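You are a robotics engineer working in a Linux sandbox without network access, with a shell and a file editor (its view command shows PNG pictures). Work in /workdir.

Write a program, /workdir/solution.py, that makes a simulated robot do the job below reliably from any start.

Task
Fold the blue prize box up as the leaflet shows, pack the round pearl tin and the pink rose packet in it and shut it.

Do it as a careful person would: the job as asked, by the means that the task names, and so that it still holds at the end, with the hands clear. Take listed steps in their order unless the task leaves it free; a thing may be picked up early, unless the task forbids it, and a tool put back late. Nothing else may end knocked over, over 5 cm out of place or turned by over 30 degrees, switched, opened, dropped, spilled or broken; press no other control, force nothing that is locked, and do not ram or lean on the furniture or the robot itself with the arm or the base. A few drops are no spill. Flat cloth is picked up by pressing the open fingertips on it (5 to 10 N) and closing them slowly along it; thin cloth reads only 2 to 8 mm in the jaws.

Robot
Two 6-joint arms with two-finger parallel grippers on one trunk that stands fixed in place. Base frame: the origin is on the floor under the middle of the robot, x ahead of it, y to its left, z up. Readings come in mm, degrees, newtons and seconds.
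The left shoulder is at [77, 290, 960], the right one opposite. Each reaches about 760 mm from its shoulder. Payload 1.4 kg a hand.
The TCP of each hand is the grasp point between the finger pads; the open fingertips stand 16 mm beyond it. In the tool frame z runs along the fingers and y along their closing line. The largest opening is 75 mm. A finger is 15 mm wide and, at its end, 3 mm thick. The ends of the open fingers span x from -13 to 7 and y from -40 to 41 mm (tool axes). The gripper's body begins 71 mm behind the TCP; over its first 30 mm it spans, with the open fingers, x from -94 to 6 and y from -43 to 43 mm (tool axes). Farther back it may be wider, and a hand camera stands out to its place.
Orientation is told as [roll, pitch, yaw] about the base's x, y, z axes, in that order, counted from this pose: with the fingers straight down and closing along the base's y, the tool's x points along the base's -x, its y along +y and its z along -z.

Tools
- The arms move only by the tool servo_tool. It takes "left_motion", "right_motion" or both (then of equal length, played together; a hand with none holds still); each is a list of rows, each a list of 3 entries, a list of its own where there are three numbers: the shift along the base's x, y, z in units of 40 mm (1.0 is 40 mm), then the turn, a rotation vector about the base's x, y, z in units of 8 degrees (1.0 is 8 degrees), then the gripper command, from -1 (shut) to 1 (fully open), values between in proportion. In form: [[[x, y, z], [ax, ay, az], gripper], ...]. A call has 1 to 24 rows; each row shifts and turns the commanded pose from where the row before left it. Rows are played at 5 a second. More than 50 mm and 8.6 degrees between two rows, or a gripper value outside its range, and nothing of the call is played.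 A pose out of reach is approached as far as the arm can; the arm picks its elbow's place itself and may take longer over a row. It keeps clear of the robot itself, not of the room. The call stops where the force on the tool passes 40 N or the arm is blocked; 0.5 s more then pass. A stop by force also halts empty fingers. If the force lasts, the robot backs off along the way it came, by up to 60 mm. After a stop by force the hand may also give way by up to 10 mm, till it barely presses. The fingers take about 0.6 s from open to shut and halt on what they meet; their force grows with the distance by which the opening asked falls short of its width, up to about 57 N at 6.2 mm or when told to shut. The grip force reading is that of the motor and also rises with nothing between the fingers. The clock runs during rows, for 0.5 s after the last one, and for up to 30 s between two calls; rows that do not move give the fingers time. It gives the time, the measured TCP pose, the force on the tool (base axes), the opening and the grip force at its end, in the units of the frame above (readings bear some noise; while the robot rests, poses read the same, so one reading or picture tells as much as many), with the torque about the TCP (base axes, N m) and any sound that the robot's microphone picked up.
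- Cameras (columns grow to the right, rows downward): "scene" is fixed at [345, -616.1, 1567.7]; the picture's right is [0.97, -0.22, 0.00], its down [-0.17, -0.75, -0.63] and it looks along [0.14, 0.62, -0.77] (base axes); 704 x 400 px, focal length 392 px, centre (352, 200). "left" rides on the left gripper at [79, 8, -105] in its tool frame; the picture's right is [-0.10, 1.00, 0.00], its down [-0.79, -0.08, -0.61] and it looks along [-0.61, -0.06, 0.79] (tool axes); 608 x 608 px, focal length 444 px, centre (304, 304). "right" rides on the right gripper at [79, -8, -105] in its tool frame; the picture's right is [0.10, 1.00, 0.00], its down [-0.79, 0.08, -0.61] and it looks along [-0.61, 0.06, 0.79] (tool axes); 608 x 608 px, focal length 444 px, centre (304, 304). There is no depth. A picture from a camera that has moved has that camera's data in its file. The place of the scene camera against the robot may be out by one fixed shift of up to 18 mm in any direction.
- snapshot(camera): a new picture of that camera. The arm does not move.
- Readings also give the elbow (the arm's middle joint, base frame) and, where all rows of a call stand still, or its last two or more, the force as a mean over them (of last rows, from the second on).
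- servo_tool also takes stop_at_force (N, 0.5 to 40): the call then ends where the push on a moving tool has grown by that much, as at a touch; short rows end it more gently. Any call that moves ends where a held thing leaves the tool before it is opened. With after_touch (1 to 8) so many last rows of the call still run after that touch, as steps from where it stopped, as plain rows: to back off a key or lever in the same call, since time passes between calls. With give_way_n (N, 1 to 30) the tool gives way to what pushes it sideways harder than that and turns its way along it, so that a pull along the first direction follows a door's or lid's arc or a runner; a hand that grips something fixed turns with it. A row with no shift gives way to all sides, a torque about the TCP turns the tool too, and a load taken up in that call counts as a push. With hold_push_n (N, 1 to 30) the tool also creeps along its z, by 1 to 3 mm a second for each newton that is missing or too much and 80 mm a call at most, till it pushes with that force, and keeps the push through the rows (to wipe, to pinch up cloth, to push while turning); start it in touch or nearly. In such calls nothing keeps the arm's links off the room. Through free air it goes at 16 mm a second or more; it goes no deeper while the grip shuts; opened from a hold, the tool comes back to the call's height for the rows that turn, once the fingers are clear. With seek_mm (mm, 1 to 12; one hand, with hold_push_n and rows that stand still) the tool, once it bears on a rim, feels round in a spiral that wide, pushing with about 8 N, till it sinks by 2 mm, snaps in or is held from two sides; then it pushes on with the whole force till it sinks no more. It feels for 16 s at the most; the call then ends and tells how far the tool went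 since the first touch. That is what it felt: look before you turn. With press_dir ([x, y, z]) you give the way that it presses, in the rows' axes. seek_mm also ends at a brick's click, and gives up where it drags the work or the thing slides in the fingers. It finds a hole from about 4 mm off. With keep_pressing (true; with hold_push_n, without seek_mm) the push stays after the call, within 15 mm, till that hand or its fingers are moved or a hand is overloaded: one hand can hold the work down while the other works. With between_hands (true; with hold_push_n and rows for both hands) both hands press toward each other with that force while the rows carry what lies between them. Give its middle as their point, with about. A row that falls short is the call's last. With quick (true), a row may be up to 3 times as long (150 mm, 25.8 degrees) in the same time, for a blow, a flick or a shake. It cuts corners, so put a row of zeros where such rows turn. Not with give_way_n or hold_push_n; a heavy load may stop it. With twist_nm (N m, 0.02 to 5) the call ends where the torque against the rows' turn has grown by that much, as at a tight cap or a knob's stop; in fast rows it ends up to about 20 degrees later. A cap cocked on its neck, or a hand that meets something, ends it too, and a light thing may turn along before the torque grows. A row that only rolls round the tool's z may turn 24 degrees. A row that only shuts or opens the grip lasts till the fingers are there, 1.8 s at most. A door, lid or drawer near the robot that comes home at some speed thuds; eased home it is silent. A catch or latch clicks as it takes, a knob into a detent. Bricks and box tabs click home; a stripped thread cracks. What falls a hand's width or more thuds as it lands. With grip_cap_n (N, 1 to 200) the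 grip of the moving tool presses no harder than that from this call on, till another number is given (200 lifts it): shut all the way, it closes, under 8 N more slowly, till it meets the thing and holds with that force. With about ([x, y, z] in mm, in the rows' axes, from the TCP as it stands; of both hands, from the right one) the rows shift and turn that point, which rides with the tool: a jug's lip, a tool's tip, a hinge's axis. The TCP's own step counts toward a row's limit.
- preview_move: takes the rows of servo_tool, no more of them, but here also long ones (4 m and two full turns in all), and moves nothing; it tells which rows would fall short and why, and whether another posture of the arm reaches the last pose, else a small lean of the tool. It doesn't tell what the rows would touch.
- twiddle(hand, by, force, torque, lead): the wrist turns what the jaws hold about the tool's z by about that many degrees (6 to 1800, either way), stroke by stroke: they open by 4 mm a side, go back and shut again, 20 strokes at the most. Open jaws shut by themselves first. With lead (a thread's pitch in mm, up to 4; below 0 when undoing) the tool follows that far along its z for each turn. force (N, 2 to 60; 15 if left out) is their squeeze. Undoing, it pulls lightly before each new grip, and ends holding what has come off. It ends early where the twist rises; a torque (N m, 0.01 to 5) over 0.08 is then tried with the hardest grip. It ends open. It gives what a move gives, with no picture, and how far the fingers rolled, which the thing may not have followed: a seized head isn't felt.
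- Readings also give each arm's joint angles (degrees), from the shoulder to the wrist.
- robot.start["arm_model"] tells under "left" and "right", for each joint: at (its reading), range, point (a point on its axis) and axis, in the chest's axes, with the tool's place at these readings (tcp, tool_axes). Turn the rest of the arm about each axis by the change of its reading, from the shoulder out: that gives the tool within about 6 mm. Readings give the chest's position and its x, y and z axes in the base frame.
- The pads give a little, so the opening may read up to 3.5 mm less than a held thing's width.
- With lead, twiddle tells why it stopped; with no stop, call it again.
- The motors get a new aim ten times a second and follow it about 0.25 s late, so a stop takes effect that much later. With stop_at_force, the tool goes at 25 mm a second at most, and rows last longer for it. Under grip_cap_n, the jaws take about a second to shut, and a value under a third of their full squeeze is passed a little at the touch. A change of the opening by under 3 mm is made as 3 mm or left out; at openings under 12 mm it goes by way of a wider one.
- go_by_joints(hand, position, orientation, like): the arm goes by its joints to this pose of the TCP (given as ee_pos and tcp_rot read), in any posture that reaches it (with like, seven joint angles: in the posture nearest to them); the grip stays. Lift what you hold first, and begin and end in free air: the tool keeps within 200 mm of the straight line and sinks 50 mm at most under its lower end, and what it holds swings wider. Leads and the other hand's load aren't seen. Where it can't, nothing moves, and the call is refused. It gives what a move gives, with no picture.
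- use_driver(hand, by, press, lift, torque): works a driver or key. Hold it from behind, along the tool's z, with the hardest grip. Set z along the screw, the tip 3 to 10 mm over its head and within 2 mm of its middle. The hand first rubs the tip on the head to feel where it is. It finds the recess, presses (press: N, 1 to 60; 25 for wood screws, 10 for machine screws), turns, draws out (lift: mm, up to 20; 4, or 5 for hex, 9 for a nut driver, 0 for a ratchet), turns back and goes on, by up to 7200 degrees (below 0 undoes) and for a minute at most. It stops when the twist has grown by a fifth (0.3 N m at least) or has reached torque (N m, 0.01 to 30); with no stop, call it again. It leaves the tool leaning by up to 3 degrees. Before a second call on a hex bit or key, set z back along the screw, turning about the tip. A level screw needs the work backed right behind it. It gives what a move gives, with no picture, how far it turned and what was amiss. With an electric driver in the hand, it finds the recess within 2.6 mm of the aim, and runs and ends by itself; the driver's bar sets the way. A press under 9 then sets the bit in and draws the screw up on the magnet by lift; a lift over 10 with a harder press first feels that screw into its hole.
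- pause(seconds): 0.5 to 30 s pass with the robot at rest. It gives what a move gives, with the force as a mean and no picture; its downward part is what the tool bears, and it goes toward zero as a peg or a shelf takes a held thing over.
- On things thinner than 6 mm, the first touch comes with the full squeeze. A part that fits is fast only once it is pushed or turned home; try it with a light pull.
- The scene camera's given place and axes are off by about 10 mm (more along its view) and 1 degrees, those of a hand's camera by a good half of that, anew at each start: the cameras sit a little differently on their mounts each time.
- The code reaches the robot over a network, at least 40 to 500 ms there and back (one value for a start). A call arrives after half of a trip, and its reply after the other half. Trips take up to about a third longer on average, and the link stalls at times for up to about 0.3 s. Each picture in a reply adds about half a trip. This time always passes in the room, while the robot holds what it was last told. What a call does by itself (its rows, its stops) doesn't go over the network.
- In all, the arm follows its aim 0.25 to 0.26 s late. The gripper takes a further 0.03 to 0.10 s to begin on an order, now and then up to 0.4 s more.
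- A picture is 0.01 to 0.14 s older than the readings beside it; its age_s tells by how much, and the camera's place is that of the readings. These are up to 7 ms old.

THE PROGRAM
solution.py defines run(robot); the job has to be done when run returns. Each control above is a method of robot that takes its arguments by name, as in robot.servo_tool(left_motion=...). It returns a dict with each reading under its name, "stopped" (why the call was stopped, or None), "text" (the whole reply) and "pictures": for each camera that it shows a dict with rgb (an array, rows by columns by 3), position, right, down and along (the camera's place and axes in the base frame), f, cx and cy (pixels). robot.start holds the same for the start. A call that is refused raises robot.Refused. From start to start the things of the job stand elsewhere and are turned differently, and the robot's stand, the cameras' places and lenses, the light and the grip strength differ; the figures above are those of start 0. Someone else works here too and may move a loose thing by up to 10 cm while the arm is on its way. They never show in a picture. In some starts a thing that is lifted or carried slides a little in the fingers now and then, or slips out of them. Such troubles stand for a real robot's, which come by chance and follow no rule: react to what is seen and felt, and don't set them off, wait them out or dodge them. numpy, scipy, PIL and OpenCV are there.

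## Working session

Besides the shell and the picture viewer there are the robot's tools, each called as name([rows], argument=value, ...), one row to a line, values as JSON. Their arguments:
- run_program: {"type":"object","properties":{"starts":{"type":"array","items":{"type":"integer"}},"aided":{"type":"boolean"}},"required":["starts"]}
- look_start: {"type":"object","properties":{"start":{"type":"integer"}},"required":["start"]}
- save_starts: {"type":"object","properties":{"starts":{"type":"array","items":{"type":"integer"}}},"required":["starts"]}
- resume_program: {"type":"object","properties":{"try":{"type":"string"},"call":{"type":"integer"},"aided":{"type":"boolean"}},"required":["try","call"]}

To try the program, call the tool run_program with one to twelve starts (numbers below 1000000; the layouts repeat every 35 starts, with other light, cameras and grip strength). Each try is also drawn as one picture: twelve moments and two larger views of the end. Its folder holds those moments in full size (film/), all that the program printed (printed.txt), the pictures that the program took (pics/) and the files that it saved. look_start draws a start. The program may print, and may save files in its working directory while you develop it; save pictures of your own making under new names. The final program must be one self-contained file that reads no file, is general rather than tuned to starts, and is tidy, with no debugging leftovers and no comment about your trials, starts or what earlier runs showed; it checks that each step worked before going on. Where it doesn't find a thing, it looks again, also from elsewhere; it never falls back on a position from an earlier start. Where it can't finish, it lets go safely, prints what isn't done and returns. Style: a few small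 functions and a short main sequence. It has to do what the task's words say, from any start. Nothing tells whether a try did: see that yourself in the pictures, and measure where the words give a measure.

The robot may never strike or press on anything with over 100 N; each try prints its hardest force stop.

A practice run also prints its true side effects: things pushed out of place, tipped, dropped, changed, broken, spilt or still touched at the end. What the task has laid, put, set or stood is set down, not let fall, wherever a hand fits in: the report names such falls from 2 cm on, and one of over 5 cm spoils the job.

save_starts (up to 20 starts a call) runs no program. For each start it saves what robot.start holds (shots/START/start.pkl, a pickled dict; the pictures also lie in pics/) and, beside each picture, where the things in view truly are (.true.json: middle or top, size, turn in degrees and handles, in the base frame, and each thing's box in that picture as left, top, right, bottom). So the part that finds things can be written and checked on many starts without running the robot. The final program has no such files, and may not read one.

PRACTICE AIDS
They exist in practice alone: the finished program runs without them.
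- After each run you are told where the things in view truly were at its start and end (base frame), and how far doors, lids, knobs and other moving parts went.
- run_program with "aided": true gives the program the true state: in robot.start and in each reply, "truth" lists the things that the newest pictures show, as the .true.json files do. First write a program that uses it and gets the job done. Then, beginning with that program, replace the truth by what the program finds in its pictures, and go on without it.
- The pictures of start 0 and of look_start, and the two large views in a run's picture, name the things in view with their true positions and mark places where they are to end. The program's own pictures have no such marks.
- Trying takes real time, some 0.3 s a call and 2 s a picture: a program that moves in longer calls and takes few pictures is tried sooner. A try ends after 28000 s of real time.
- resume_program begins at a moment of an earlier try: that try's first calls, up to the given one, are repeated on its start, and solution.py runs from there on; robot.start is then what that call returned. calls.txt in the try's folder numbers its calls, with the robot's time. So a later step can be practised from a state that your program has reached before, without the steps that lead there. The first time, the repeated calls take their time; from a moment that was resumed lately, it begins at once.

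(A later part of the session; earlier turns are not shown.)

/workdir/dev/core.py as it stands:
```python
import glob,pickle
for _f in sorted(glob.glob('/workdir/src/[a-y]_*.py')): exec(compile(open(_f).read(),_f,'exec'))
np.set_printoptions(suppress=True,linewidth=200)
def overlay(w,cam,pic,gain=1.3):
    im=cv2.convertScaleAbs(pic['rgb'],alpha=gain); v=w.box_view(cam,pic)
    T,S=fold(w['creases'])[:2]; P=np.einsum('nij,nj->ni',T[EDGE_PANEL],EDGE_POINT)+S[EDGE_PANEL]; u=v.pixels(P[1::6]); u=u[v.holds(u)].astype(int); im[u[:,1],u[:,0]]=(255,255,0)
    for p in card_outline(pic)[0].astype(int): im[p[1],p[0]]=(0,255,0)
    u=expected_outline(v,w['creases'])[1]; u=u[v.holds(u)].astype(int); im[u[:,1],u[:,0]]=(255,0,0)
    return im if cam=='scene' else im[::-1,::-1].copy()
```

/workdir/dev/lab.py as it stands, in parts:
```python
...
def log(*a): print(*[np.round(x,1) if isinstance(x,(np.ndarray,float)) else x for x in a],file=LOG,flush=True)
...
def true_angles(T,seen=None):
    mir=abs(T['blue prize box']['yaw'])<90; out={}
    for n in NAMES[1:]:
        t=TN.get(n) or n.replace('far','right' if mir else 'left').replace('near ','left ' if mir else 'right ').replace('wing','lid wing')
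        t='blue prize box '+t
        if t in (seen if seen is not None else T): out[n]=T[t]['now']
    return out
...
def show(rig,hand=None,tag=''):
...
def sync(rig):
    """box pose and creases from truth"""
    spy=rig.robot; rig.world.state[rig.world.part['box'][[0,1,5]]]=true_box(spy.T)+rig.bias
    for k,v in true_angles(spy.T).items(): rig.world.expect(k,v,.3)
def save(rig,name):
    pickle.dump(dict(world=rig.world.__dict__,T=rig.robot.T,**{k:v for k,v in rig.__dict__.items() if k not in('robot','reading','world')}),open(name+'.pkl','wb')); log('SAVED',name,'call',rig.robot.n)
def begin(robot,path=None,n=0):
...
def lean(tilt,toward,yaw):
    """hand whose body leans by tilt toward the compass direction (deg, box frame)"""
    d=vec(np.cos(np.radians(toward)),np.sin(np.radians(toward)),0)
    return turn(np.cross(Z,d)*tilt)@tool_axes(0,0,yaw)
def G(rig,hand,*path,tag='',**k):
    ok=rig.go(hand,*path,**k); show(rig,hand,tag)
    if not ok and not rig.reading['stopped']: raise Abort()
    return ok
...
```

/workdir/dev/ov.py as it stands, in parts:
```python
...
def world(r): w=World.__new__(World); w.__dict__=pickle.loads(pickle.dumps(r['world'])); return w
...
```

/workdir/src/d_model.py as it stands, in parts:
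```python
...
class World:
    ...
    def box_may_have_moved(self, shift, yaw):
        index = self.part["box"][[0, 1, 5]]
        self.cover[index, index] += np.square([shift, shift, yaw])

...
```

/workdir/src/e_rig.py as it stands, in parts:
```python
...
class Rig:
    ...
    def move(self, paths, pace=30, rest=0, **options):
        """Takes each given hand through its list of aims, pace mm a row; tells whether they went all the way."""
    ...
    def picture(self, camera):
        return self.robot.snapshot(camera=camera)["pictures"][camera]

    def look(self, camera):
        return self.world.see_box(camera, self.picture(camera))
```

run_program(starts=[15], aided=true)

```text
start 15: the program ran to its end; ended at 36 s after 22 calls; force stops 0; side effects: prize box right side is still touched; picture: runs/014_start15/film.png
truly, at the start (base frame, mm): blue prize box middle [461.0, -76.0, 751.0], turned -175.0 degrees; round pearl tin middle [360.0, 229.0, 760.0], turned 10.0 degrees; blue prize box inside top [461.0, -78.0, 753.0], turned -175.0 degrees; pink rose packet middle [588.0, -475.0, 760.0], turned -86.0 degrees; blue prize box right back ear middle [355.0, -191.0, 751.0], turned to 0.0 degrees (shut 90.0, open 0.0); blue prize box right front ear middle [337.0, 21.0, 751.0], turned to -0.0 degrees (shut 90.0, open 0.0); blue prize box right lid wing middle [375.0, -294.0, 751.0], turned to 0.0 degrees (shut 90.0, open 0.0); blue prize box right side middle [346.0, -86.0, 751.0], turned to 0.0 degrees (shut 90.0, open 0.0); blue prize box back wall middle [470.0, -181.0, 751.0], turned to -0.0 degrees (shut 90.0, open 0.0); blue prize box lid middle [479.0, -281.0, 751.0], turned to 0.0 degrees (shut 90.0, open 0.0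); blue prize box wall top middle [449.0, 57.0, 751.0], turned to -0.0 degrees (shut 90.0, open 0.0); blue prize box inner wall middle [447.0, 84.0, 751.0], turned to 0.0 degrees (shut 90.0, open 0.0); blue prize box front wall middle [452.0, 30.0, 751.0], turned to -0.0 degrees (shut 90.0, open 0.0); blue prize box lid flap middle [488.0, -377.0, 751.0], turned to 0.0 degrees (shut 90.0, open 0.0); blue prize box left back ear middle [585.0, -170.0, 751.0], turned to 0.0 degrees (shut 90.0, open 0.0); blue prize box left lid wing middle [585.0, -275.0, 751.0], turned to 0.0 degrees (shut 90.0, open 0.0)
truly, at the end (base frame, mm): blue prize box middle [461.0, -76.0, 751.0], turned -175.0 degrees; round pearl tin middle [360.0, 229.0, 760.0], turned 10.0 degrees; blue prize box inside top [461.0, -77.0, 753.0], turned -175.0 degrees; pink rose packet middle [588.0, -475.0, 760.0], turned -86.0 degrees; blue prize box right back ear middle [355.0, -191.0, 752.0], turned to 0.4 degrees (shut 90.0, open 0.0); blue prize box right side middle [346.0, -86.0, 751.0], turned to 0.0 degrees (shut 90.0, open 0.0); blue prize box right front ear middle [337.0, 21.0, 752.0], turned to -0.0 degrees (shut 90.0, open 0.0); blue prize box back wall middle [470.0, -181.0, 752.0], turned to 0.1 degrees (shut 90.0, open 0.0); blue prize box right lid wing middle [374.0, -294.0, 752.0], turned to 0.0 degrees (shut 90.0, open 0.0); blue prize box wall top middle [450.0, 57.0, 752.0], turned to -0.0 degrees (shut 90.0, open 0.0); blue prize box inner wall middle [447.0, 84.0, 752.0], turned to -0.0 degrees (shut 90.0, open 0.0); blue prize box front wall middle [452.0, 30.0, 752.0], turned to -0.0 degrees (shut 90.0, open 0.0); blue prize box lid middle [479.0, -281.0, 752.0], turned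 to -0.1 degrees (shut 90.0, open 0.0); blue prize box left back ear middle [585.0, -171.0, 752.0], turned to 0.0 degrees (shut 90.0, open 0.0); blue prize box left side middle [576.0, -66.0, 752.0], turned to -0.0 degrees (shut 90.0, open 0.0); blue prize box left front ear middle [567.0, 41.0, 752.0], turned to -0.0 degrees (shut 90.0, open 0.0)
truly, parts that move: blue prize box right back ear turns from 90 (shut) to 0 (open) degrees: 0 at the start, 0 to 0.4 on the way, 0.4 at the end; blue prize box right front ear turns from 90 (shut) to 0 (open) degrees: -0 at the start, -0 to -0 on the way, -0 at the end; blue prize box right lid wing turns from 90 (shut) to 0 (open) degrees: 0 at the start, 0 to 0 on the way, 0 at the end; blue prize box right side turns from 90 (shut) to 0 (open) degrees: 0 at the start, 0 to 0 on the way, 0 at the end; blue prize box back wall turns from 90 (shut) to 0 (open) degrees: -0 at the start, -0 to 0.1 on the way, 0.1 at the end; blue prize box lid turns from 90 (shut) to 0 (open) degrees: 0 at the start, -0.1 to 0 on the way, -0.1 at the end; blue prize box wall top turns from 90 (shut) to 0 (open) degrees: -0 at the start, -0 to -0 on the way, -0 at the end; blue prize box inner wall turns from 90 (shut) to 0 (open) degrees: 0 at the start, 0 to 0 on the way, -0 at the end
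```

```bash
cd /workdir; bash dev/L; cd dev; python3 ov.py - 3 0.7 raw
```

```text
bias [-7.5 6.6 0.4]
SAVED cal call 12
13 r [-111.7 -67.2 2.4] err [ 0.3 2.8 -0.6] push [ 0.4 -0.7 1.3] box [461 -76 5] 
14 r [-112. -67.2 0.6] err [ 0. 2.8 -1.4] push [ 0.1 2.1 -12.8] box [461 -76 5] 
15 l [-110.5 125.9 15.2] err [-0.5 0. -1.3] push [-0.1 0.4 1. ] box [461 -76 5] 
16 l [-112.5 126.7 6.8] err [-2.5 4.8 -0.7] push [ 0.4 -1.2 -2.5] box [461 -76 5] 
17 l [-106.8 109.8 8.8] err [ 3.2 -4. 1.3] push [ 0.1 -5.8 -0.5] box [461 -76 5] 
SAVED a call 17
18 l [-101.3 78.2 48.7] err [ 8.7 -21.6 2.7] push [-0.7 -0.6 1.1] box [461 -76 5] 
20 rel l [-110.8 132.1 70.1] err [-0.8 1.6 -1.7] push [-0.1 0.1 0.2] box [461 -76 5] 
21 later l [-110.9 132.1 69.9] err [-0.9 1.6 -1.9] push [-0.1 0.1 0.4] box [461 -76 5] 
SAVED b call 22
```

```bash
cd /workdir; cat > solution.py <<'E'
import sys; sys.path.insert(0,'/workdir/dev')
from lab import *
@guarded
def run(robot):
    g=begin(robot,'/workdir/runs/014_start15/cal.pkl',12)
    R={'left':lean(10,90,0),'right':lean(10,-90,0)}; at={'left':vec(30,110,0),'right':vec(30,-200,0)}
    def both(d,f=(0,0,0),**k):
        g.move({h:[Aim(at[h]+d,R[h],0,f)] for h in HANDS},**k); show(g,list(HANDS))
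    both(30*Z); both(2*Z,(0,0,-5),rest=1)
    both(vec(-5,0,2),(-3,0,-5),pace=15); both(vec(-105,0,2),(-3,0,-5),pace=15); both(vec(-105,0,60))
    sync(g)
    RR=lean(25,-90,0); RL=lambda t:lean(t,90,0)
    G(g,'right',Aim((-80,-75,30),RR),Aim((-80,-75,3),RR),Aim((-80,-75,2),RR,push=(0,0,-14)),rest=1)
    G(g,'left',Aim((-120,170,50),RL(40)),rest=1); g.world.box_may_have_moved(3,1); log(g.look('left')); g.picture('scene')
    G(g,'left',Aim((-120,150,-20),RL(40)),Aim((-120,125,-20),RL(40)),rest=1); g.picture('left')
    save(g,'a')
    for z in(-10,0,10,20): G(g,'left',Aim((-120,120,z),RL(40)),rest=1)
    g.picture('left')
    G(g,'left',Aim((-120,130,-20),RL(40)),pace=8,tag='rel')
    for y in(120,100,80): G(g,'left',Aim((-120,y,20),RL(40)),rest=1,pace=10)
    g.picture('left')
    G(g,'left',Aim((-120,130,0),RL(40)),pace=8,tag='rel')
    G(g,'left',Aim((-120,130,0),RL(40)),rest=22,tag='later')
    save(g,'b')
E
```

```text
(no output)
```

resume_program(try="014_start15", call=12, aided=true)

```text
start 15: the program ran to its end; ended at 34 s after 10 calls; force stops 0; side effects: prize box is still touched; picture: runs/015_start15/film.png
truly, at the start (base frame, mm): blue prize box middle [461.0, -76.0, 751.0], turned -175.0 degrees; round pearl tin middle [360.0, 229.0, 760.0], turned 10.0 degrees; blue prize box inside top [461.0, -78.0, 753.0], turned -175.0 degrees; pink rose packet middle [588.0, -475.0, 760.0], turned -86.0 degrees; blue prize box right back ear middle [355.0, -191.0, 751.0], turned to 0.0 degrees (shut 90.0, open 0.0); blue prize box right front ear middle [337.0, 21.0, 751.0], turned to -0.0 degrees (shut 90.0, open 0.0); blue prize box right lid wing middle [375.0, -294.0, 751.0], turned to 0.0 degrees (shut 90.0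, open 0.0); blue prize box right side middle [346.0, -86.0, 751.0], turned to 0.0 degrees (shut 90.0, open 0.0); blue prize box back wall middle [470.0, -181.0, 751.0], turned to -0.0 degrees (shut 90.0, open 0.0); blue prize box lid middle [479.0, -281.0, 751.0], turned to 0.0 degrees (shut 90.0, open 0.0); blue prize box wall top middle [449.0, 57.0, 751.0], turned to -0.0 degrees (shut 90.0, open 0.0); blue prize box inner wall middle [447.0, 84.0, 751.0], turned to 0.0 degrees (shut 90.0, open 0.0); blue prize box front wall middle [452.0, 30.0, 751.0], turned to -0.0 degrees (shut 90.0, open 0.0); blue prize box lid flap middle [488.0, -377.0, 751.0], turned to 0.0 degrees (shut 90.0, open 0.0); blue prize box left back ear middle [585.0, -170.0, 751.0], turned to 0.0 degrees (shut 90.0, open 0.0); blue prize box left lid wing middle [585.0, -275.0, 751.0], turned to 0.0 degrees (shut 90.0, open 0.0)
truly, at the end (base frame, mm): blue prize box middle [375.0, -84.0, 752.0], turned -176.0 degrees; round pearl tin middle [360.0, 229.0, 760.0], turned 10.0 degrees; blue prize box inside top [376.0, -86.0, 753.0], turned -176.0 degrees; pink rose packet middle [588.0, -475.0, 760.0], turned -86.0 degrees; blue prize box right back ear middle [269.0, -198.0, 752.0], turned to 0.3 degrees (shut 90.0, open 0.0); blue prize box back wall middle [384.0, -189.0, 752.0], turned to 0.1 degrees (shut 90.0, open 0.0); blue prize box right front ear middle [252.0, 14.0, 752.0], turned to 0.1 degrees (shut 90.0, open 0.0); blue prize box right side middle [260.0, -93.0, 752.0], turned to 0.3 degrees (shut 90.0, open 0.0); blue prize box inner wall middle [363.0, 76.0, 752.0], turned to -0.0 degrees (shut 90.0, open 0.0); blue prize box right lid wing middle [287.0, -301.0, 752.0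], turned to 0.1 degrees (shut 90.0, open 0.0); blue prize box wall top middle [365.0, 49.0, 752.0], turned to 0.7 degrees (shut 90.0, open 0.0); blue prize box front wall middle [367.0, 22.0, 752.0], turned to 0.0 degrees (shut 90.0, open 0.0); blue prize box lid middle [392.0, -289.0, 752.0], turned to -0.1 degrees (shut 90.0, open 0.0); blue prize box left back ear middle [499.0, -180.0, 752.0], turned to 0.1 degrees (shut 90.0, open 0.0); blue prize box left side middle [491.0, -75.0, 752.0], turned to 0.0 degrees (shut 90.0, open 0.0); blue prize box left lid wing middle [497.0, -284.0, 752.0], turned to 1.4 degrees (shut 90.0, open 0.0)
truly, parts that move: blue prize box right back ear turns from 90 (shut) to 0 (open) degrees: 0 at the start, 0 to 0.3 on the way, 0.3 at the end; blue prize box right front ear turns from 90 (shut) to 0 (open) degrees: -0 at the start, -0 to 0.1 on the way, 0.1 at the end; blue prize box right lid wing turns from 90 (shut) to 0 (open) degrees: 0 at the start, 0 to 0.1 on the way, 0.1 at the end; blue prize box right side turns from 90 (shut) to 0 (open) degrees: 0 at the start, 0 to 0.3 on the way, 0.3 at the end; blue prize box back wall turns from 90 (shut) to 0 (open) degrees: -0 at the start, -0.1 to 0.1 on the way, 0.1 at the end; blue prize box lid turns from 90 (shut) to 0 (open) degrees: 0 at the start, -0.1 to 0 on the way, -0.1 at the end; blue prize box wall top turns from 90 (shut) to 0 (open) degrees: -0 at the start, -0 to 0.7 on the way, 0.7 at the end; blue prize box inner wall turns from 90 (shut) to 0 (open) degrees: 0 at the start, 0 to 0 on the way, -0 at the end
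```

```bash
cd /workdir; bash dev/L; cd dev; python3 ov.py - 3 0.6 raw
```

```text
13 l [ 34.5 110.4 30.4] err [4.5 0.4 0.4] push [-0.4 -0.2 -0.3] r [ 32.6 -200.9 30.4] err [ 2.6 -0.9 0.4] push [-0. 0.1 -0.1] box [461 -76 5] 
14 l [ 26.9 116.8 1.1] err [-3.1 6.8 -0.9] push [ 0.3 -1. -5.4] r [ 26.2 -199.9 0.3] err [-3.8 0.1 -1.7] push [ 0.3 0.1 -4.4] box [461 -76 5] rim=1 FW=1
15 l [ 12.4 115.5 2.7] err [-12.6 5.5 0.7] push [-2. -0.7 -5.6] r [ 13.7 -199.8 1.4] err [-11.3 0.2 -0.6] push [-2.5 0.1 -5. ] box [451 -75 5] rim=1 FW=1
16 l [-78.1 112.2 3.4] err [-3.1 2.2 1.4] push [-2.9 -0.3 -5.7] r [ -84.7 -200.5 1.3] err [-9.7 -0.5 -0.7] push [-2.3 0.2 -4.7] box [376 -84 4] rim=1 FW=1
17 l [-72.7 111. 60.9] err [2.3 1. 0.9] push [-0.5 -0.1 -0.6] r [ -74.4 -202.5 61.9] err [ 0.6 -2.5 1.9] push [-0.2 0.5 -1.2] box [375 -84 5] rim=1 FW=1
18 r [-83.3 -76.6 0.7] err [-3.3 -1.6 -1.3] push [ 0.2 0. -13. ] box [375 -84 4] rim=1
19 l [-121.1 172.6 50.9] err [-1.1 2.6 0.9] push [-0.3 -3. -2.8] box [375 -84 4] rim=1 FW=1
0.8
 ! 22 None ["left hand OOR: row 1 (row 1: the arm would meet the robot's body; short by 13.0 mm and 0.0 degrees)"]
22 l [-121.9 170.2 37.4] err [0. 0. 0.] push [0. 0. 0.] box [375 -84 4] rim=1 FW=1
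ABORT
```

```bash
cd /workdir; sed -i 's/RL=lambda t:lean(t,90,0)/RL=lambda t:lean(t,85,-90)/' solution.py; cat >> solution.py <<'E'
    import time; t=time.time()
    r=robot.preview_move(left_motion=[[[0,0,3],[0,0,0],-1],[[-4,0,0],[0,0,0],-1],[[4,0,0],[0,0,0],-1],[[0,-6,0],[0,0,0],-1]]); log(time.time()-t,list(r)); print(r['text'])
E
```

```text
(no output)
```

resume_program(try="014_start15", call=12, aided=true)

```text
start 15: the program ran to its end; ended at 57 s after 24 calls; force stops 0; side effects: prize box is still touched; prize box right front ear is still touched; picture: runs/016_start15/film.png
truly, at the start (base frame, mm): blue prize box middle [461.0, -76.0, 751.0], turned -175.0 degrees; round pearl tin middle [360.0, 229.0, 760.0], turned 10.0 degrees; blue prize box inside top [461.0, -78.0, 753.0], turned -175.0 degrees; pink rose packet middle [588.0, -475.0, 760.0], turned -86.0 degrees; blue prize box right back ear middle [355.0, -191.0, 751.0], turned to 0.0 degrees (shut 90.0, open 0.0); blue prize box right front ear middle [337.0, 21.0, 751.0], turned to -0.0 degrees (shut 90.0, open 0.0); blue prize box right lid wing middle [375.0, -294.0, 751.0], turned to 0.0 degrees (shut 90.0, open 0.0); blue prize box right side middle [346.0, -86.0, 751.0], turned to 0.0 degrees (shut 90.0, open 0.0); blue prize box back wall middle [470.0, -181.0, 751.0], turned to -0.0 degrees (shut 90.0, open 0.0); blue prize box lid middle [479.0, -281.0, 751.0], turned to 0.0 degrees (shut 90.0, open 0.0); blue prize box wall top middle [449.0, 57.0, 751.0], turned to -0.0 degrees (shut 90.0, open 0.0); blue prize box inner wall middle [447.0, 84.0, 751.0], turned to 0.0 degrees (shut 90.0, open 0.0); blue prize box front wall middle [452.0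, 30.0, 751.0], turned to -0.0 degrees (shut 90.0, open 0.0); blue prize box lid flap middle [488.0, -377.0, 751.0], turned to 0.0 degrees (shut 90.0, open 0.0); blue prize box left back ear middle [585.0, -170.0, 751.0], turned to 0.0 degrees (shut 90.0, open 0.0); blue prize box left lid wing middle [585.0, -275.0, 751.0], turned to 0.0 degrees (shut 90.0, open 0.0)
truly, at the end (base frame, mm): blue prize box middle [369.0, -80.0, 752.0], turned -170.0 degrees; round pearl tin middle [360.0, 229.0, 760.0], turned 10.0 degrees; blue prize box inside top [369.0, -82.0, 753.0], turned -170.0 degrees; pink rose packet middle [588.0, -475.0, 760.0], turned -86.0 degrees; blue prize box right back ear middle [273.0, -204.0, 752.0], turned to 0.1 degrees (shut 90.0, open 0.0); blue prize box right front ear middle [237.0, 5.0, 758.0], turned to 12.3 degrees (shut 90.0, open 0.0); blue prize box back wall middle [387.0, -185.0, 751.0], turned to 0.2 degrees (shut 90.0, open 0.0); blue prize box right side middle [255.0, -100.0, 752.0], turned to 0.7 degrees (shut 90.0, open 0.0); blue prize box inner wall middle [341.0, 77.0, 752.0], turned to -0.0 degrees (shut 90.0, open 0.0); blue prize box wall top middle [346.0, 51.0, 752.0], turned to 0.7 degrees (shut 90.0, open 0.0); blue prize box front wall middle [351.0, 24.0, 752.0], turned to -0.0 degrees (shut 90.0, open 0.0); blue prize box right lid wing middle [300.0, -305.0, 752.0], turned to 0.2 degrees (shut 90.0, open 0.0); blue prize box lid middle [404.0, -284.0, 752.0], turned to -0.1 degrees (shut 90.0, open 0.0); blue prize box left back ear middle [500.0, -164.0, 752.0], turned to 0.1 degrees (shut 90.0, open 0.0); blue prize box left side middle [483.0, -61.0, 752.0], turned to 0.1 degrees (shut 90.0, open 0.0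); blue prize box left lid wing middle [508.0, -269.0, 752.0], turned to 0.2 degrees (shut 90.0, open 0.0)
truly, parts that move: blue prize box right back ear turns from 90 (shut) to 0 (open) degrees: 0 at the start, 0 to 0.1 on the way, 0.1 at the end; blue prize box right front ear turns from 90 (shut) to 0 (open) degrees: -0 at the start, -11.1 to 29.6 on the way, 12.3 at the end; blue prize box right lid wing turns from 90 (shut) to 0 (open) degrees: 0 at the start, 0 to 0.2 on the way, 0.2 at the end; blue prize box right side turns from 90 (shut) to 0 (open) degrees: 0 at the start, 0 to 0.9 on the way, 0.7 at the end; blue prize box back wall turns from 90 (shut) to 0 (open) degrees: -0 at the start, -0.1 to 0.2 on the way, 0.2 at the end; blue prize box lid turns from 90 (shut) to 0 (open) degrees: 0 at the start, -0.1 to 0.1 on the way, -0.1 at the end; blue prize box wall top turns from 90 (shut) to 0 (open) degrees: -0 at the start, -0 to 0.8 on the way, 0.7 at the end; blue prize box inner wall turns from 90 (shut) to 0 (open) degrees: 0 at the start, 0 to 0 on the way, -0 at the end
every row is in reach
```

```bash
cd /workdir; bash dev/L | tail -n +6; cd dev; python3 ov.py - 3 0.6 raw
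```

```text
18 r [-83.6 -76.3 0.5] err [-3.6 -1.3 -1.5] push [ 0.2 -0.2 -12.6] box [375 -84 5] rim=1
19 l [-121.9 170. 50.4] err [-1.9 0. 0.4] push [0. 0.4 0.4] box [375 -84 5] rim=1
0.8
22 l [-123.1 144.5 -29. ] err [-3.1 19.5 -9. ] push [-0.9 -3.5 -1.3] box [374 -82 6] rim=1 NS=1 NFE=-11
SAVED a call 23
24 l [-125.2 144.8 -21.8] err [ -5.2 24.8 -11.8] push [-0.6 -4.7 -1.6] box [372 -82 7] rim=1 NS=1 NFE=-5
25 l [-125.4 144.6 -12.2] err [ -5.4 24.6 -12.2] push [-0.6 -4.5 -1.3] box [372 -82 7] rim=1 NS=1 NFE=5
26 l [-125. 142.9 -2. ] err [ -5. 22.9 -12. ] push [-0.6 -3.8 -0.9] box [372 -82 7] rim=1 NS=1 NFE=16
27 l [-124.9 138.3 10.1] err [-4.9 18.3 -9.9] push [-0.3 -3.1 0. ] box [372 -82 7] rim=1 NS=1 NFE=28
29 rel l [-125.5 144.5 -28. ] err [-5.5 14.5 -8. ] push [-0.4 -1.4 0.3] box [372 -82 7] rim=1 NFE=-10
30 l [-125.2 137.4 11.1] err [-5.2 17.4 -8.9] push [-0.3 -3.1 -0.1] box [372 -82 7] rim=1 NS=1 NFE=30
31 l [-128.5 142.6 -1.3] err [ -8.5 42.6 -21.3] push [-0.8 -7.2 -1.7] box [371 -81 8] rim=1 NFE=16
32 l [-138.3 141.2 -10.5] err [-18.3 61.2 -30.5] push [-0.2 -8.4 -0.5] box [367 -79 11] rim=1 NFE=6
34 rel l [-128.9 139.4 -3.5] err [-8.9 9.4 -3.5] push [ 1. -3. -3.6] box [369 -80 10] rim=1 NS=1 NFE=12
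35 later l [-128.4 139.5 -3.6] err [-8.4 9.5 -3.6] push [ 1. -3.1 -3.8] box [369 -80 10] rim=1 NS=1 NFE=12
SAVED b call 35
0.4 ['stopped', 'text', 'every row is in reach', 'truth', 'pictures']
```

View /workdir/pics/a.png

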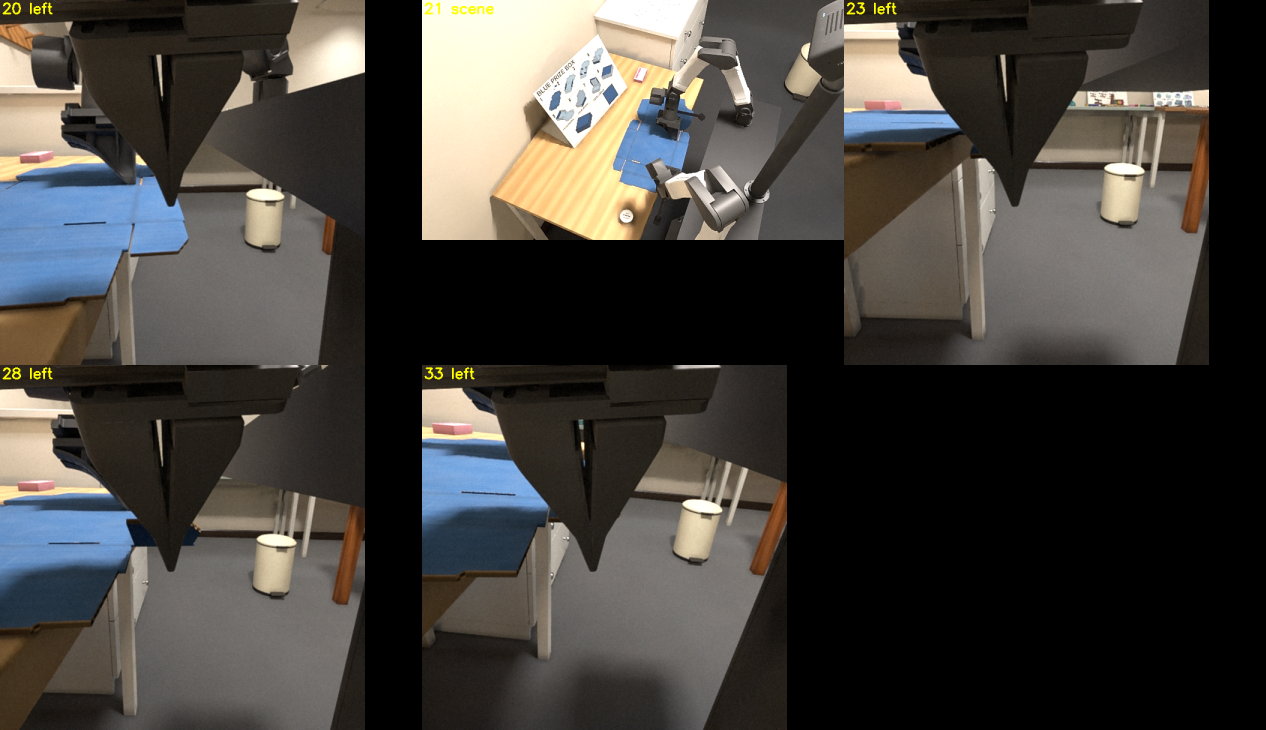

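```bash
cd /workdir; cat > solution.py <<'E'
import sys; sys.path.insert(0,'/workdir/dev')
from lab import *
@guarded
def run(robot):
    g=begin(robot,'/workdir/runs/016_start15/a.pkl',23)
    RL=lambda t:lean(t,85,-90); A=lambda y,z,t=40:Aim((-120,y,z),RL(t))
    G(g,'left',A(125,20),A(115,35,50),rest=1,pace=8)
    G(g,'left',A(100,40,50),rest=1,pace=8)
    G(g,'left',A(150,30,50),rest=1,pace=8,tag='rel')
    G(g,'left',A(150,30,50),rest=22,tag='later')
    G(g,'left',A(150,-8,50),A(130,-5,50),A(120,20,50),A(100,35,50),A(80,35,50),rest=1,pace=8)
    G(g,'left',A(150,30,50),rest=1,pace=8,tag='rel')
    G(g,'left',A(150,30,50),rest=22,tag='later')
    G(g,'left',A(130,15,50),A(100,30,50),A(60,35,50),rest=1,pace=8)
    G(g,'left',A(130,30,50),rest=1,pace=8,tag='rel')
    G(g,'left',A(60,35,50),A(45,28,40),rest=1,pace=8)
    G(g,'left',A(45,28,40),rest=22,tag='held')
    G(g,'left',A(60,35,50),A(130,30,50),rest=1,pace=8,tag='rel')
    G(g,'left',A(130,30,50),rest=22,tag='later')
    G(g,'left',A(60,35,50),A(45,28,40),A(35,12,30),rest=1,pace=8)
    G(g,'left',A(60,35,50),A(130,30,50),rest=1,pace=8,tag='rel')
    g.reading=g.robot.pause(seconds=30); show(g,'left','30s')
    save(g,'b')
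    r=robot.preview_move(left_motion=[[[0,0,3],[0,0,0],-1],[[-4,0,-2],[0,0,0],-1],[[4,0,0],[0,0,0],-1],[[0,-6,0],[0,0,0],-1]]); print(r['text'])
E
```

```text
(no output)
```

resume_program(try="016_start15", call=23, aided=true)

```text
start 15: the program ran to its end; ended at 125 s after 17 calls; force stops 0; side effects: prize box is still touched; picture: runs/017_start15/film.png
truly, at the start (base frame, mm): blue prize box middle [461.0, -76.0, 751.0], turned -175.0 degrees; round pearl tin middle [360.0, 229.0, 760.0], turned 10.0 degrees; blue prize box inside top [461.0, -78.0, 753.0], turned -175.0 degrees; pink rose packet middle [588.0, -475.0, 760.0], turned -86.0 degrees; blue prize box right back ear middle [355.0, -191.0, 751.0], turned to 0.0 degrees (shut 90.0, open 0.0); blue prize box right front ear middle [337.0, 21.0, 751.0], turned to -0.0 degrees (shut 90.0, open 0.0); blue prize box right lid wing middle [375.0, -294.0, 751.0], turned to 0.0 degrees (shut 90.0, open 0.0); blue prize box right side middle [346.0, -86.0, 751.0], turned to 0.0 degrees (shut 90.0, open 0.0); blue prize box back wall middle [470.0, -181.0, 751.0], turned to -0.0 degrees (shut 90.0, open 0.0); blue prize box lid middle [479.0, -281.0, 751.0], turned to 0.0 degrees (shut 90.0, open 0.0); blue prize box wall top middle [449.0, 57.0, 751.0], turned to -0.0 degrees (shut 90.0, open 0.0); blue prize box inner wall middle [447.0, 84.0, 751.0], turned to 0.0 degrees (shut 90.0, open 0.0); blue prize box front wall middle [452.0, 30.0, 751.0], turned to -0.0 degrees (shut 90.0, open 0.0); blue prize box lid flap middle [488.0, -377.0, 751.0], turned to 0.0 degrees (shut 90.0, open 0.0); blue prize box left back ear middle [585.0, -170.0, 751.0], turned to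 0.0 degrees (shut 90.0, open 0.0); blue prize box left lid wing middle [585.0, -275.0, 751.0], turned to 0.0 degrees (shut 90.0, open 0.0)
truly, at the end (base frame, mm): blue prize box middle [373.0, -82.0, 752.0], turned -174.0 degrees; round pearl tin middle [360.0, 229.0, 760.0], turned 10.0 degrees; blue prize box inside top [373.0, -84.0, 753.0], turned -174.0 degrees; pink rose packet middle [588.0, -475.0, 760.0], turned -86.0 degrees; blue prize box right back ear middle [270.0, -199.0, 752.0], turned to 0.2 degrees (shut 90.0, open 0.0); blue prize box right front ear middle [250.0, -18.0, 781.0], turned to 93.2 degrees (shut 90.0, open 0.0); blue prize box back wall middle [385.0, -187.0, 751.0], turned to 0.1 degrees (shut 90.0, open 0.0); blue prize box right side middle [258.0, -95.0, 752.0], turned to 0.1 degrees (shut 90.0, open 0.0); blue prize box wall top middle [359.0, 50.0, 752.0], turned to 0.7 degrees (shut 90.0, open 0.0); blue prize box inner wall middle [356.0, 77.0, 752.0], turned to -0.0 degrees (shut 90.0, open 0.0); blue prize box front wall middle [362.0, 23.0, 752.0], turned to -0.0 degrees (shut 90.0, open 0.0); blue prize box right lid wing middle [291.0, -302.0, 752.0], turned to 0.1 degrees (shut 90.0, open 0.0); blue prize box lid middle [395.0, -287.0, 752.0], turned to -0.1 degrees (shut 90.0, open 0.0); blue prize box left back ear middle [499.0, -174.0, 752.0], turned to 0.1 degrees (shut 90.0, open 0.0); blue prize box left side middle [488.0, -70.0, 752.0], turned to 0.0 degrees (shut 90.0, open 0.0); blue prize box left lid wing middle [501.0, -279.0, 752.0], turned to 0.2 degrees (shut 90.0, open 0.0)
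truly, parts that move: blue prize box right back ear turns from 90 (shut) to 0 (open) degrees: 0 at the start, 0 to 0.2 on the way, 0.2 at the end; blue prize box right front ear turns from 90 (shut) to 0 (open) degrees: -0 at the start, -11.1 to 172 on the way, 93.2 at the end; blue prize box right lid wing turns from 90 (shut) to 0 (open) degrees: 0 at the start, 0 to 0.2 on the way, 0.1 at the end; blue prize box right side turns from 90 (shut) to 0 (open) degrees: 0 at the start, -0.1 to 0.7 on the way, 0.1 at the end; blue prize box back wall turns from 90 (shut) to 0 (open) degrees: -0 at the start, -0.1 to 0.2 on the way, 0.1 at the end; blue prize box lid turns from 90 (shut) to 0 (open) degrees: 0 at the start, -0.1 to 0.1 on the way, -0.1 at the end; blue prize box wall top turns from 90 (shut) to 0 (open) degrees: -0 at the start, -0 to 0.8 on the way, 0.7 at the end; blue prize box inner wall turns from 90 (shut) to 0 (open) degrees: 0 at the start, 0 to 0 on the way, -0 at the end
left hand would fall short: row 2, 3 (row 2: the arm would meet the robot's body; short by 81.0 mm and 0.0 degrees; another posture of the arm reaches the last pose)
```

```bash
cd /workdir; bash dev/L
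```

```text
24 l [-121.9 120.3 31.3] err [-1.9 5.3 -3.7] push [-0.1 -1.5 -1.2] box [373 -82 6] rim=1 NS=1 NFE=51
25 l [-121.2 102.9 38. ] err [-1.2 2.9 -2. ] push [ 0.1 -1.3 -1.3] box [373 -82 6] rim=1 NS=1 NFE=70
26 rel l [-120.9 152.4 28.4] err [-0.9 2.4 -1.6] push [ 0. -1.8 -2.6] box [373 -82 6] rim=1 NFE=33
27 later l [-121. 152.5 28.3] err [-1. 2.5 -1.7] push [-0. -1.8 -2.6] box [373 -82 6] rim=1 NFE=33
28 l [-119.7 82.8 33.2] err [ 0.3 2.8 -1.8] push [-0.3 -0.4 0.1] box [373 -82 6] rim=1 NFE=94
29 rel l [-123.8 153.3 29. ] err [-3.8 3.3 -1. ] push [ 0.3 -1.7 -2. ] box [373 -82 6] rim=1 NFE=46
30 later l [-123.6 153.6 28.8] err [-3.6 3.6 -1.2] push [ 0.3 -2.5 -2.8] box [373 -82 6] rim=1 NFE=46
31 l [-121. 64.7 29.8] err [-1. 4.7 -5.2] push [-0.5 1.3 2.5] box [373 -82 6] rim=1 NFE=123
32 rel l [-122.3 132.4 27.4] err [-2.3 2.4 -2.6] push [-0.3 1.2 0.7] box [373 -82 6] rim=1 NFE=62
33 l [-119.7 50.1 25.3] err [ 0.3 5.1 -2.7] push [-0.1 -1.3 -0.8] box [373 -82 6] rim=1 NFE=145
34 held l [-120.2 49.6 25.2] err [-0.2 4.6 -2.8] push [-0.1 -0.9 -0.2] box [373 -82 6] rim=1 NFE=145
35 rel l [-123.1 132.5 29.2] err [-3.1 2.5 -0.8] push [ 0.1 -0.6 -1.3] box [373 -82 6] rim=1 NFE=85
36 later l [-122. 133.2 29.1] err [-2. 3.2 -0.9] push [ 0.2 -2.6 -3.5] box [373 -82 6] rim=1 NFE=85
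37 l [-120.5 38. 12.4] err [-0.5 3. 0.4] push [-0.2 -0.6 -1. ] box [373 -82 6] rim=1 NFE=172
38 rel l [-122.9 132.9 28.9] err [-2.9 2.9 -1.1] push [ 0. -0.9 -1.5] box [373 -82 6] rim=1 NFE=93
39 30s l [-122.8 133. 29.2] err [-2.8 3. -0.8] push [ 0.1 -1.6 -2.2] box [373 -82 6] rim=1 NFE=93
SAVED b call 39
```

```bash
cd /workdir; cat > solution.py <<'E'
import sys; sys.path.insert(0,'/workdir/dev')
from lab import *
@guarded
def run(robot):
    g=begin(robot,'/workdir/runs/016_start15/a.pkl',23)
    RL=lambda t:lean(t,85,-90); A=lambda y,z,t=40:Aim((-120,y,z),RL(t))
    G(g,'left',A(125,20),A(115,35,50),A(100,40,45),A(82,35),rest=1,pace=8)
    G(g,'left',A(135,35),rest=1,pace=12,tag='rel')
    for y in(82,60):
      for t in(3,5,10,30,30):
        G(g,'left',A(y,35),rest=1,pace=12); g.reading=g.robot.pause(seconds=t)
        G(g,'left',A(135,35),rest=1,pace=12,tag='rel %d'%t)
    for k in range(3): g.reading=g.robot.pause(seconds=30); show(g,'left','30s')
    save(g,'b')
E
```

```text
(no output)
```

resume_program(try="016_start15", call=23, aided=true)

```text
start 15: the program ran to its end; ended at 341 s after 35 calls; force stops 0; side effects: prize box is still touched; picture: runs/018_start15/film.png
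truly, at the start (base frame, mm): blue prize box middle [461.0, -76.0, 751.0], turned -175.0 degrees; round pearl tin middle [360.0, 229.0, 760.0], turned 10.0 degrees; blue prize box inside top [461.0, -78.0, 753.0], turned -175.0 degrees; pink rose packet middle [588.0, -475.0, 760.0], turned -86.0 degrees; blue prize box right back ear middle [355.0, -191.0, 751.0], turned to 0.0 degrees (shut 90.0, open 0.0); blue prize box right front ear middle [337.0, 21.0, 751.0], turned to -0.0 degrees (shut 90.0, open 0.0); blue prize box right lid wing middle [375.0, -294.0, 751.0], turned to 0.0 degrees (shut 90.0, open 0.0); blue prize box right side middle [346.0, -86.0, 751.0], turned to 0.0 degrees (shut 90.0, open 0.0); blue prize box back wall middle [470.0, -181.0, 751.0], turned to -0.0 degrees (shut 90.0, open 0.0); blue prize box lid middle [479.0, -281.0, 751.0], turned to 0.0 degrees (shut 90.0, open 0.0); blue prize box wall top middle [449.0, 57.0, 751.0], turned to -0.0 degrees (shut 90.0, open 0.0); blue prize box inner wall middle [447.0, 84.0, 751.0], turned to 0.0 degrees (shut 90.0, open 0.0); blue prize box front wall middle [452.0, 30.0, 751.0], turned to -0.0 degrees (shut 90.0, open 0.0); blue prize box lid flap middle [488.0, -377.0, 751.0], turned to 0.0 degrees (shut 90.0, open 0.0); blue prize box left back ear middle [585.0, -170.0, 751.0], turned to 0.0 degrees (shut 90.0, open 0.0); blue prize box left lid wing middle [585.0, -275.0, 751.0], turned to 0.0 degrees (shut 90.0, open 0.0)
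truly, at the end (base frame, mm): blue prize box middle [366.0, -78.0, 752.0], turned -169.0 degrees; round pearl tin middle [360.0, 229.0, 760.0], turned 10.0 degrees; blue prize box inside top [367.0, -79.0, 753.0], turned -169.0 degrees; pink rose packet middle [588.0, -475.0, 760.0], turned -86.0 degrees; blue prize box right back ear middle [273.0, -203.0, 752.0], turned to 1.1 degrees (shut 90.0, open 0.0); blue prize box right front ear middle [233.0, 3.0, 764.0], turned to 24.5 degrees (shut 90.0, open 0.0); blue prize box back wall middle [386.0, -182.0, 751.0], turned to 0.1 degrees (shut 90.0, open 0.0); blue prize box right side middle [253.0, -100.0, 752.0], turned to 0.3 degrees (shut 90.0, open 0.0); blue prize box inner wall middle [335.0, 79.0, 752.0], turned to -0.0 degrees (shut 90.0, open 0.0); blue prize box wall top middle [341.0, 53.0, 752.0], turned to 0.5 degrees (shut 90.0, open 0.0); blue prize box front wall middle [346.0, 26.0, 752.0], turned to 0.0 degrees (shut 90.0, open 0.0); blue prize box right lid wing middle [303.0, -303.0, 752.0], turned to 0.1 degrees (shut 90.0, open 0.0); blue prize box lid middle [406.0, -280.0, 752.0], turned to -0.1 degrees (shut 90.0, open 0.0); blue prize box left back ear middle [500.0, -159.0, 752.0], turned to 0.1 degrees (shut 90.0, open 0.0); blue prize box left side middle [480.0, -56.0, 752.0], turned to 0.1 degrees (shut 90.0, open 0.0); blue prize box left front ear middle [459.0, 50.0, 752.0], turned to 0.2 degrees (shut 90.0, open 0.0)
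truly, parts that move: blue prize box right back ear turns from 90 (shut) to 0 (open) degrees: 0 at the start, 0 to 1.9 on the way, 1.1 at the end; blue prize box right front ear turns from 90 (shut) to 0 (open) degrees: -0 at the start, -11.1 to 89.9 on the way, 24.5 at the end; blue prize box right lid wing turns from 90 (shut) to 0 (open) degrees: 0 at the start, 0 to 0.2 on the way, 0.1 at the end; blue prize box right side turns from 90 (shut) to 0 (open) degrees: 0 at the start, -1.1 to 0.6 on the way, 0.3 at the end; blue prize box back wall turns from 90 (shut) to 0 (open) degrees: -0 at the start, -0 to 0.2 on the way, 0.1 at the end; blue prize box lid turns from 90 (shut) to 0 (open) degrees: 0 at the start, -0.1 to 0 on the way, -0.1 at the end; blue prize box wall top turns from 90 (shut) to 0 (open) degrees: -0 at the start, -0 to 0.8 on the way, 0.5 at the end; blue prize box inner wall turns from 90 (shut) to 0 (open) degrees: 0 at the start, 0 to 0 on the way, -0 at the end
```

```bash
cd /workdir; bash dev/L
```

```text
24 l [-121.1 86.2 32.7] err [-1.1 4.2 -2.3] push [-0.1 -0.5 -0.4] box [373 -82 6] rim=1 NS=1 NFE=90
25 rel l [-121.4 137.4 34.1] err [-1.4 2.4 -0.9] push [ 0.1 -0.9 -2.2] box [373 -82 6] rim=1 NS=1 NFE=44
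26 l [-130.6 137.5 5.9] err [-10.6 55.5 -29.1] push [-1.2 -7.5 0.4] box [368 -80 10] rim=1 NS=-1 NFE=11 NBE=2
28 rel 3 l [-125.4 140.7 31.2] err [-5.4 5.7 -3.8] push [ 0.5 -0.5 0.6] box [368 -80 10] rim=1 NFE=34 NBE=1
29 l [-117.9 86. 31.1] err [ 2.1 4. -3.9] push [-1. 0.5 3.2] box [366 -79 11] rim=1 NFE=24 NBE=1
31 rel 5 l [-121.1 136.9 34.1] err [-1.1 1.9 -0.9] push [-0.3 0.3 0.3] box [366 -79 11] rim=1 NFE=24 NBE=1
32 l [-120.5 81.3 34.5] err [-0.5 -0.7 -0.5] push [-0.3 1.5 1.7] box [366 -79 11] rim=1 NFE=24 NBE=1
34 rel 10 l [-123. 137.3 33.6] err [-3. 2.3 -1.4] push [-0.1 0.6 0.9] box [366 -79 11] rim=1 NFE=24 NBE=1
35 l [-119.9 82.4 34.1] err [ 0.1 0.4 -0.9] push [-0.2 0.7 0.8] box [366 -79 11] rim=1 NFE=24 NBE=1
37 rel 30 l [-120.7 137.4 33.1] err [-0.7 2.4 -1.9] push [-0.2 0.1 -0.6] box [366 -79 11] rim=1 NFE=24 NBE=1
38 l [-119.8 83.1 33. ] err [ 0.2 1.1 -2. ] push [-0.3 1.1 1.1] box [366 -79 11] rim=1 NFE=24 NBE=1
40 rel 30 l [-121.4 136.2 32.9] err [-1.4 1.2 -2.1] push [-0.4 1.8 2. ] box [366 -78 11] rim=1 NFE=24 NBE=1
41 l [-119.2 59.5 34.1] err [ 0.8 -0.5 -0.9] push [-0.3 1. 1.2] box [366 -78 11] rim=1 NFE=24 NBE=1
43 rel 3 l [-121.6 138.2 32.6] err [-1.6 3.2 -2.4] push [-0.5 0.9 0.3] box [366 -78 11] rim=1 NFE=24 NBE=1
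44 l [-119.9 59.9 34.8] err [ 0.1 -0.1 -0.2] push [-0.1 0.6 0.1] box [366 -78 11] rim=1 NFE=24 NBE=1
46 rel 5 l [-120.8 137. 34.2] err [-0.8 2. -0.8] push [-0.1 -0.4 -1.1] box [366 -78 11] rim=1 NFE=24 NBE=1
47 l [-120.3 59.1 34.9] err [-0.3 -0.9 -0.1] push [-0.5 1.4 2.1] box [366 -78 11] rim=1 NFE=24 NBE=1
49 rel 10 l [-122.5 137.2 32.5] err [-2.5 2.2 -2.5] push [-0.4 1.8 2.5] box [366 -78 11] rim=1 NFE=24 NBE=1
50 l [-119.8 59.1 34.7] err [ 0.2 -0.9 -0.3] push [-0.3 1.2 1. ] box [366 -78 11] rim=1 NFE=24 NBE=1
52 rel 30 l [-120. 137. 32.7] err [-0. 2. -2.3] push [-0.3 0.6 -0.1] box [366 -78 11] rim=1 NFE=24 NBE=1
53 l [-118.8 59.4 35.3] err [ 1.2 -0.6 0.3] push [-0.2 0.3 0. ] box [366 -78 11] rim=1 NFE=24 NBE=1
55 rel 30 l [-120.8 138. 33.2] err [-0.8 3. -1.8] push [-0.4 0.2 -0.6] box [366 -78 11] rim=1 NFE=24 NBE=1
56 30s l [-121. 138.6 33.2] err [-1. 3.6 -1.8] push [-0.4 -0.3 -1.3] box [366 -78 11] rim=1 NFE=24 NBE=1
57 30s l [-121.1 138.8 33.3] err [-1.1 3.8 -1.7] push [-0.4 -0.5 -1.6] box [366 -78 11] rim=1 NFE=24 NBE=1
58 30s l [-121.1 139. 33.4] err [-1.1 4. -1.6] push [-0.3 -0.7 -1.9] box [366 -78 11] NFE=24 NBE=1
SAVED b call 58
```

```bash
cd /workdir; cat > solution.py <<'E'
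import sys; sys.path.insert(0,'/workdir/dev')
from lab import *
@guarded
def run(robot):
    g=begin(robot,'/workdir/runs/016_start15/a.pkl',23)
    RL=lambda t:lean(t,85,-90); A=lambda y,z,t=40:Aim((-120,y,z),RL(t))
    G(g,'left',A(125,20),A(115,35,50),A(100,40,45),A(82,35),rest=1,pace=8)
    out=[A(100,38),A(125,28),A(140,10)]
    G(g,'left',*out,rest=1,pace=12,tag='rel')
    for y in(82,60):
      for t in(3,10,30,30):
        g.go('left',*out[::-1],A(82,35),A(y,35),rest=1,pace=12); g.reading=g.robot.pause(seconds=t); a=true_angles(g.robot.T)['near front ear']
        g.go('left',*out,rest=1,pace=12); log(t,a,true_angles(g.robot.T)['near front ear'])
    g.reading=g.robot.pause(seconds=30); show(g,'left','30s')
    save(g,'b')
E
```

```text
(no output)
```

resume_program(try="016_start15", call=23, aided=true)

```text
start 15: the program ran to its end; ended at 269 s after 27 calls; force stops 0; side effects: prize box is still touched; picture: runs/019_start15/film.png
truly, at the start (base frame, mm): blue prize box middle [461.0, -76.0, 751.0], turned -175.0 degrees; round pearl tin middle [360.0, 229.0, 760.0], turned 10.0 degrees; blue prize box inside top [461.0, -78.0, 753.0], turned -175.0 degrees; pink rose packet middle [588.0, -475.0, 760.0], turned -86.0 degrees; blue prize box right back ear middle [355.0, -191.0, 751.0], turned to 0.0 degrees (shut 90.0, open 0.0); blue prize box right front ear middle [337.0, 21.0, 751.0], turned to -0.0 degrees (shut 90.0, open 0.0); blue prize box right lid wing middle [375.0, -294.0, 751.0], turned to 0.0 degrees (shut 90.0, open 0.0); blue prize box right side middle [346.0, -86.0, 751.0], turned to 0.0 degrees (shut 90.0, open 0.0); blue prize box back wall middle [470.0, -181.0, 751.0], turned to -0.0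 degrees (shut 90.0, open 0.0); blue prize box lid middle [479.0, -281.0, 751.0], turned to 0.0 degrees (shut 90.0, open 0.0); blue prize box wall top middle [449.0, 57.0, 751.0], turned to -0.0 degrees (shut 90.0, open 0.0); blue prize box inner wall middle [447.0, 84.0, 751.0], turned to 0.0 degrees (shut 90.0, open 0.0); blue prize box front wall middle [452.0, 30.0, 751.0], turned to -0.0 degrees (shut 90.0, open 0.0); blue prize box lid flap middle [488.0, -377.0, 751.0], turned to 0.0 degrees (shut 90.0, open 0.0); blue prize box left back ear middle [585.0, -170.0, 751.0], turned to 0.0 degrees (shut 90.0, open 0.0); blue prize box left lid wing middle [585.0, -275.0, 751.0], turned to 0.0 degrees (shut 90.0, open 0.0)
truly, at the end (base frame, mm): blue prize box middle [373.0, -82.0, 752.0], turned -174.0 degrees; round pearl tin middle [360.0, 229.0, 760.0], turned 10.0 degrees; blue prize box inside top [373.0, -84.0, 753.0], turned -174.0 degrees; pink rose packet middle [588.0, -475.0, 760.0], turned -86.0 degrees; blue prize box right back ear middle [270.0, -199.0, 752.0], turned to 0.4 degrees (shut 90.0, open 0.0); blue prize box right front ear middle [249.0, -9.0, 780.0], turned to 75.2 degrees (shut 90.0, open 0.0); blue prize box back wall middle [384.0, -187.0, 751.0], turned to 0.1 degrees (shut 90.0, open 0.0); blue prize box right side middle [258.0, -95.0, 752.0], turned to 0.2 degrees (shut 90.0, open 0.0); blue prize box inner wall middle [356.0, 77.0, 752.0], turned to -0.0 degrees (shut 90.0, open 0.0); blue prize box wall top middle [359.0, 50.0, 752.0], turned to 0.6 degrees (shut 90.0, open 0.0); blue prize box front wall middle [361.0, 23.0, 752.0], turned to -0.1 degrees (shut 90.0, open 0.0); blue prize box right lid wing middle [291.0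, -302.0, 752.0], turned to 0.1 degrees (shut 90.0, open 0.0); blue prize box lid middle [395.0, -287.0, 752.0], turned to -0.1 degrees (shut 90.0, open 0.0); blue prize box left back ear middle [499.0, -174.0, 752.0], turned to 0.1 degrees (shut 90.0, open 0.0); blue prize box left side middle [488.0, -69.0, 752.0], turned to 0.0 degrees (shut 90.0, open 0.0); blue prize box left lid wing middle [501.0, -279.0, 752.0], turned to 0.1 degrees (shut 90.0, open 0.0)
truly, parts that move: blue prize box right back ear turns from 90 (shut) to 0 (open) degrees: 0 at the start, 0 to 0.4 on the way, 0.4 at the end; blue prize box right front ear turns from 90 (shut) to 0 (open) degrees: -0 at the start, -11.1 to 127 on the way, 75.2 at the end; blue prize box right lid wing turns from 90 (shut) to 0 (open) degrees: 0 at the start, 0 to 0.2 on the way, 0.1 at the end; blue prize box right side turns from 90 (shut) to 0 (open) degrees: 0 at the start, 0 to 0.6 on the way, 0.2 at the end; blue prize box back wall turns from 90 (shut) to 0 (open) degrees: -0 at the start, -0 to 0.1 on the way, 0.1 at the end; blue prize box lid turns from 90 (shut) to 0 (open) degrees: 0 at the start, -0.1 to 0 on the way, -0.1 at the end; blue prize box wall top turns from 90 (shut) to 0 (open) degrees: -0 at the start, -0 to 0.8 on the way, 0.6 at the end; blue prize box inner wall turns from 90 (shut) to 0 (open) degrees: 0 at the start, 0 to 0 on the way, -0 at the end
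```

```bash
cd /workdir; bash dev/L
```

```text
24 l [-120.9 86. 32.7] err [-0.9 4. -2.3] push [ 0.1 -1.1 -0.4] box [373 -82 6] rim=1 NFE=90
25 rel l [-121.4 143.1 8. ] err [-1.4 3.1 -2. ] push [-0.3 0.3 -0.2] box [373 -82 6] rim=1 NFE=44
3 93.0 52.1
10 96.3 55.9
30 96.0 55.9
30 97.3 56.5
3 124.5 70.6
10 124.5 73.5
30 127.0 75.2
30 126.2 75.2
50 30s l [-122.2 141.7 7. ] err [-2.2 1.7 -3. ] push [-0.6 2.9 4.7] box [373 -82 6] rim=1 NFE=75
SAVED b call 50
```

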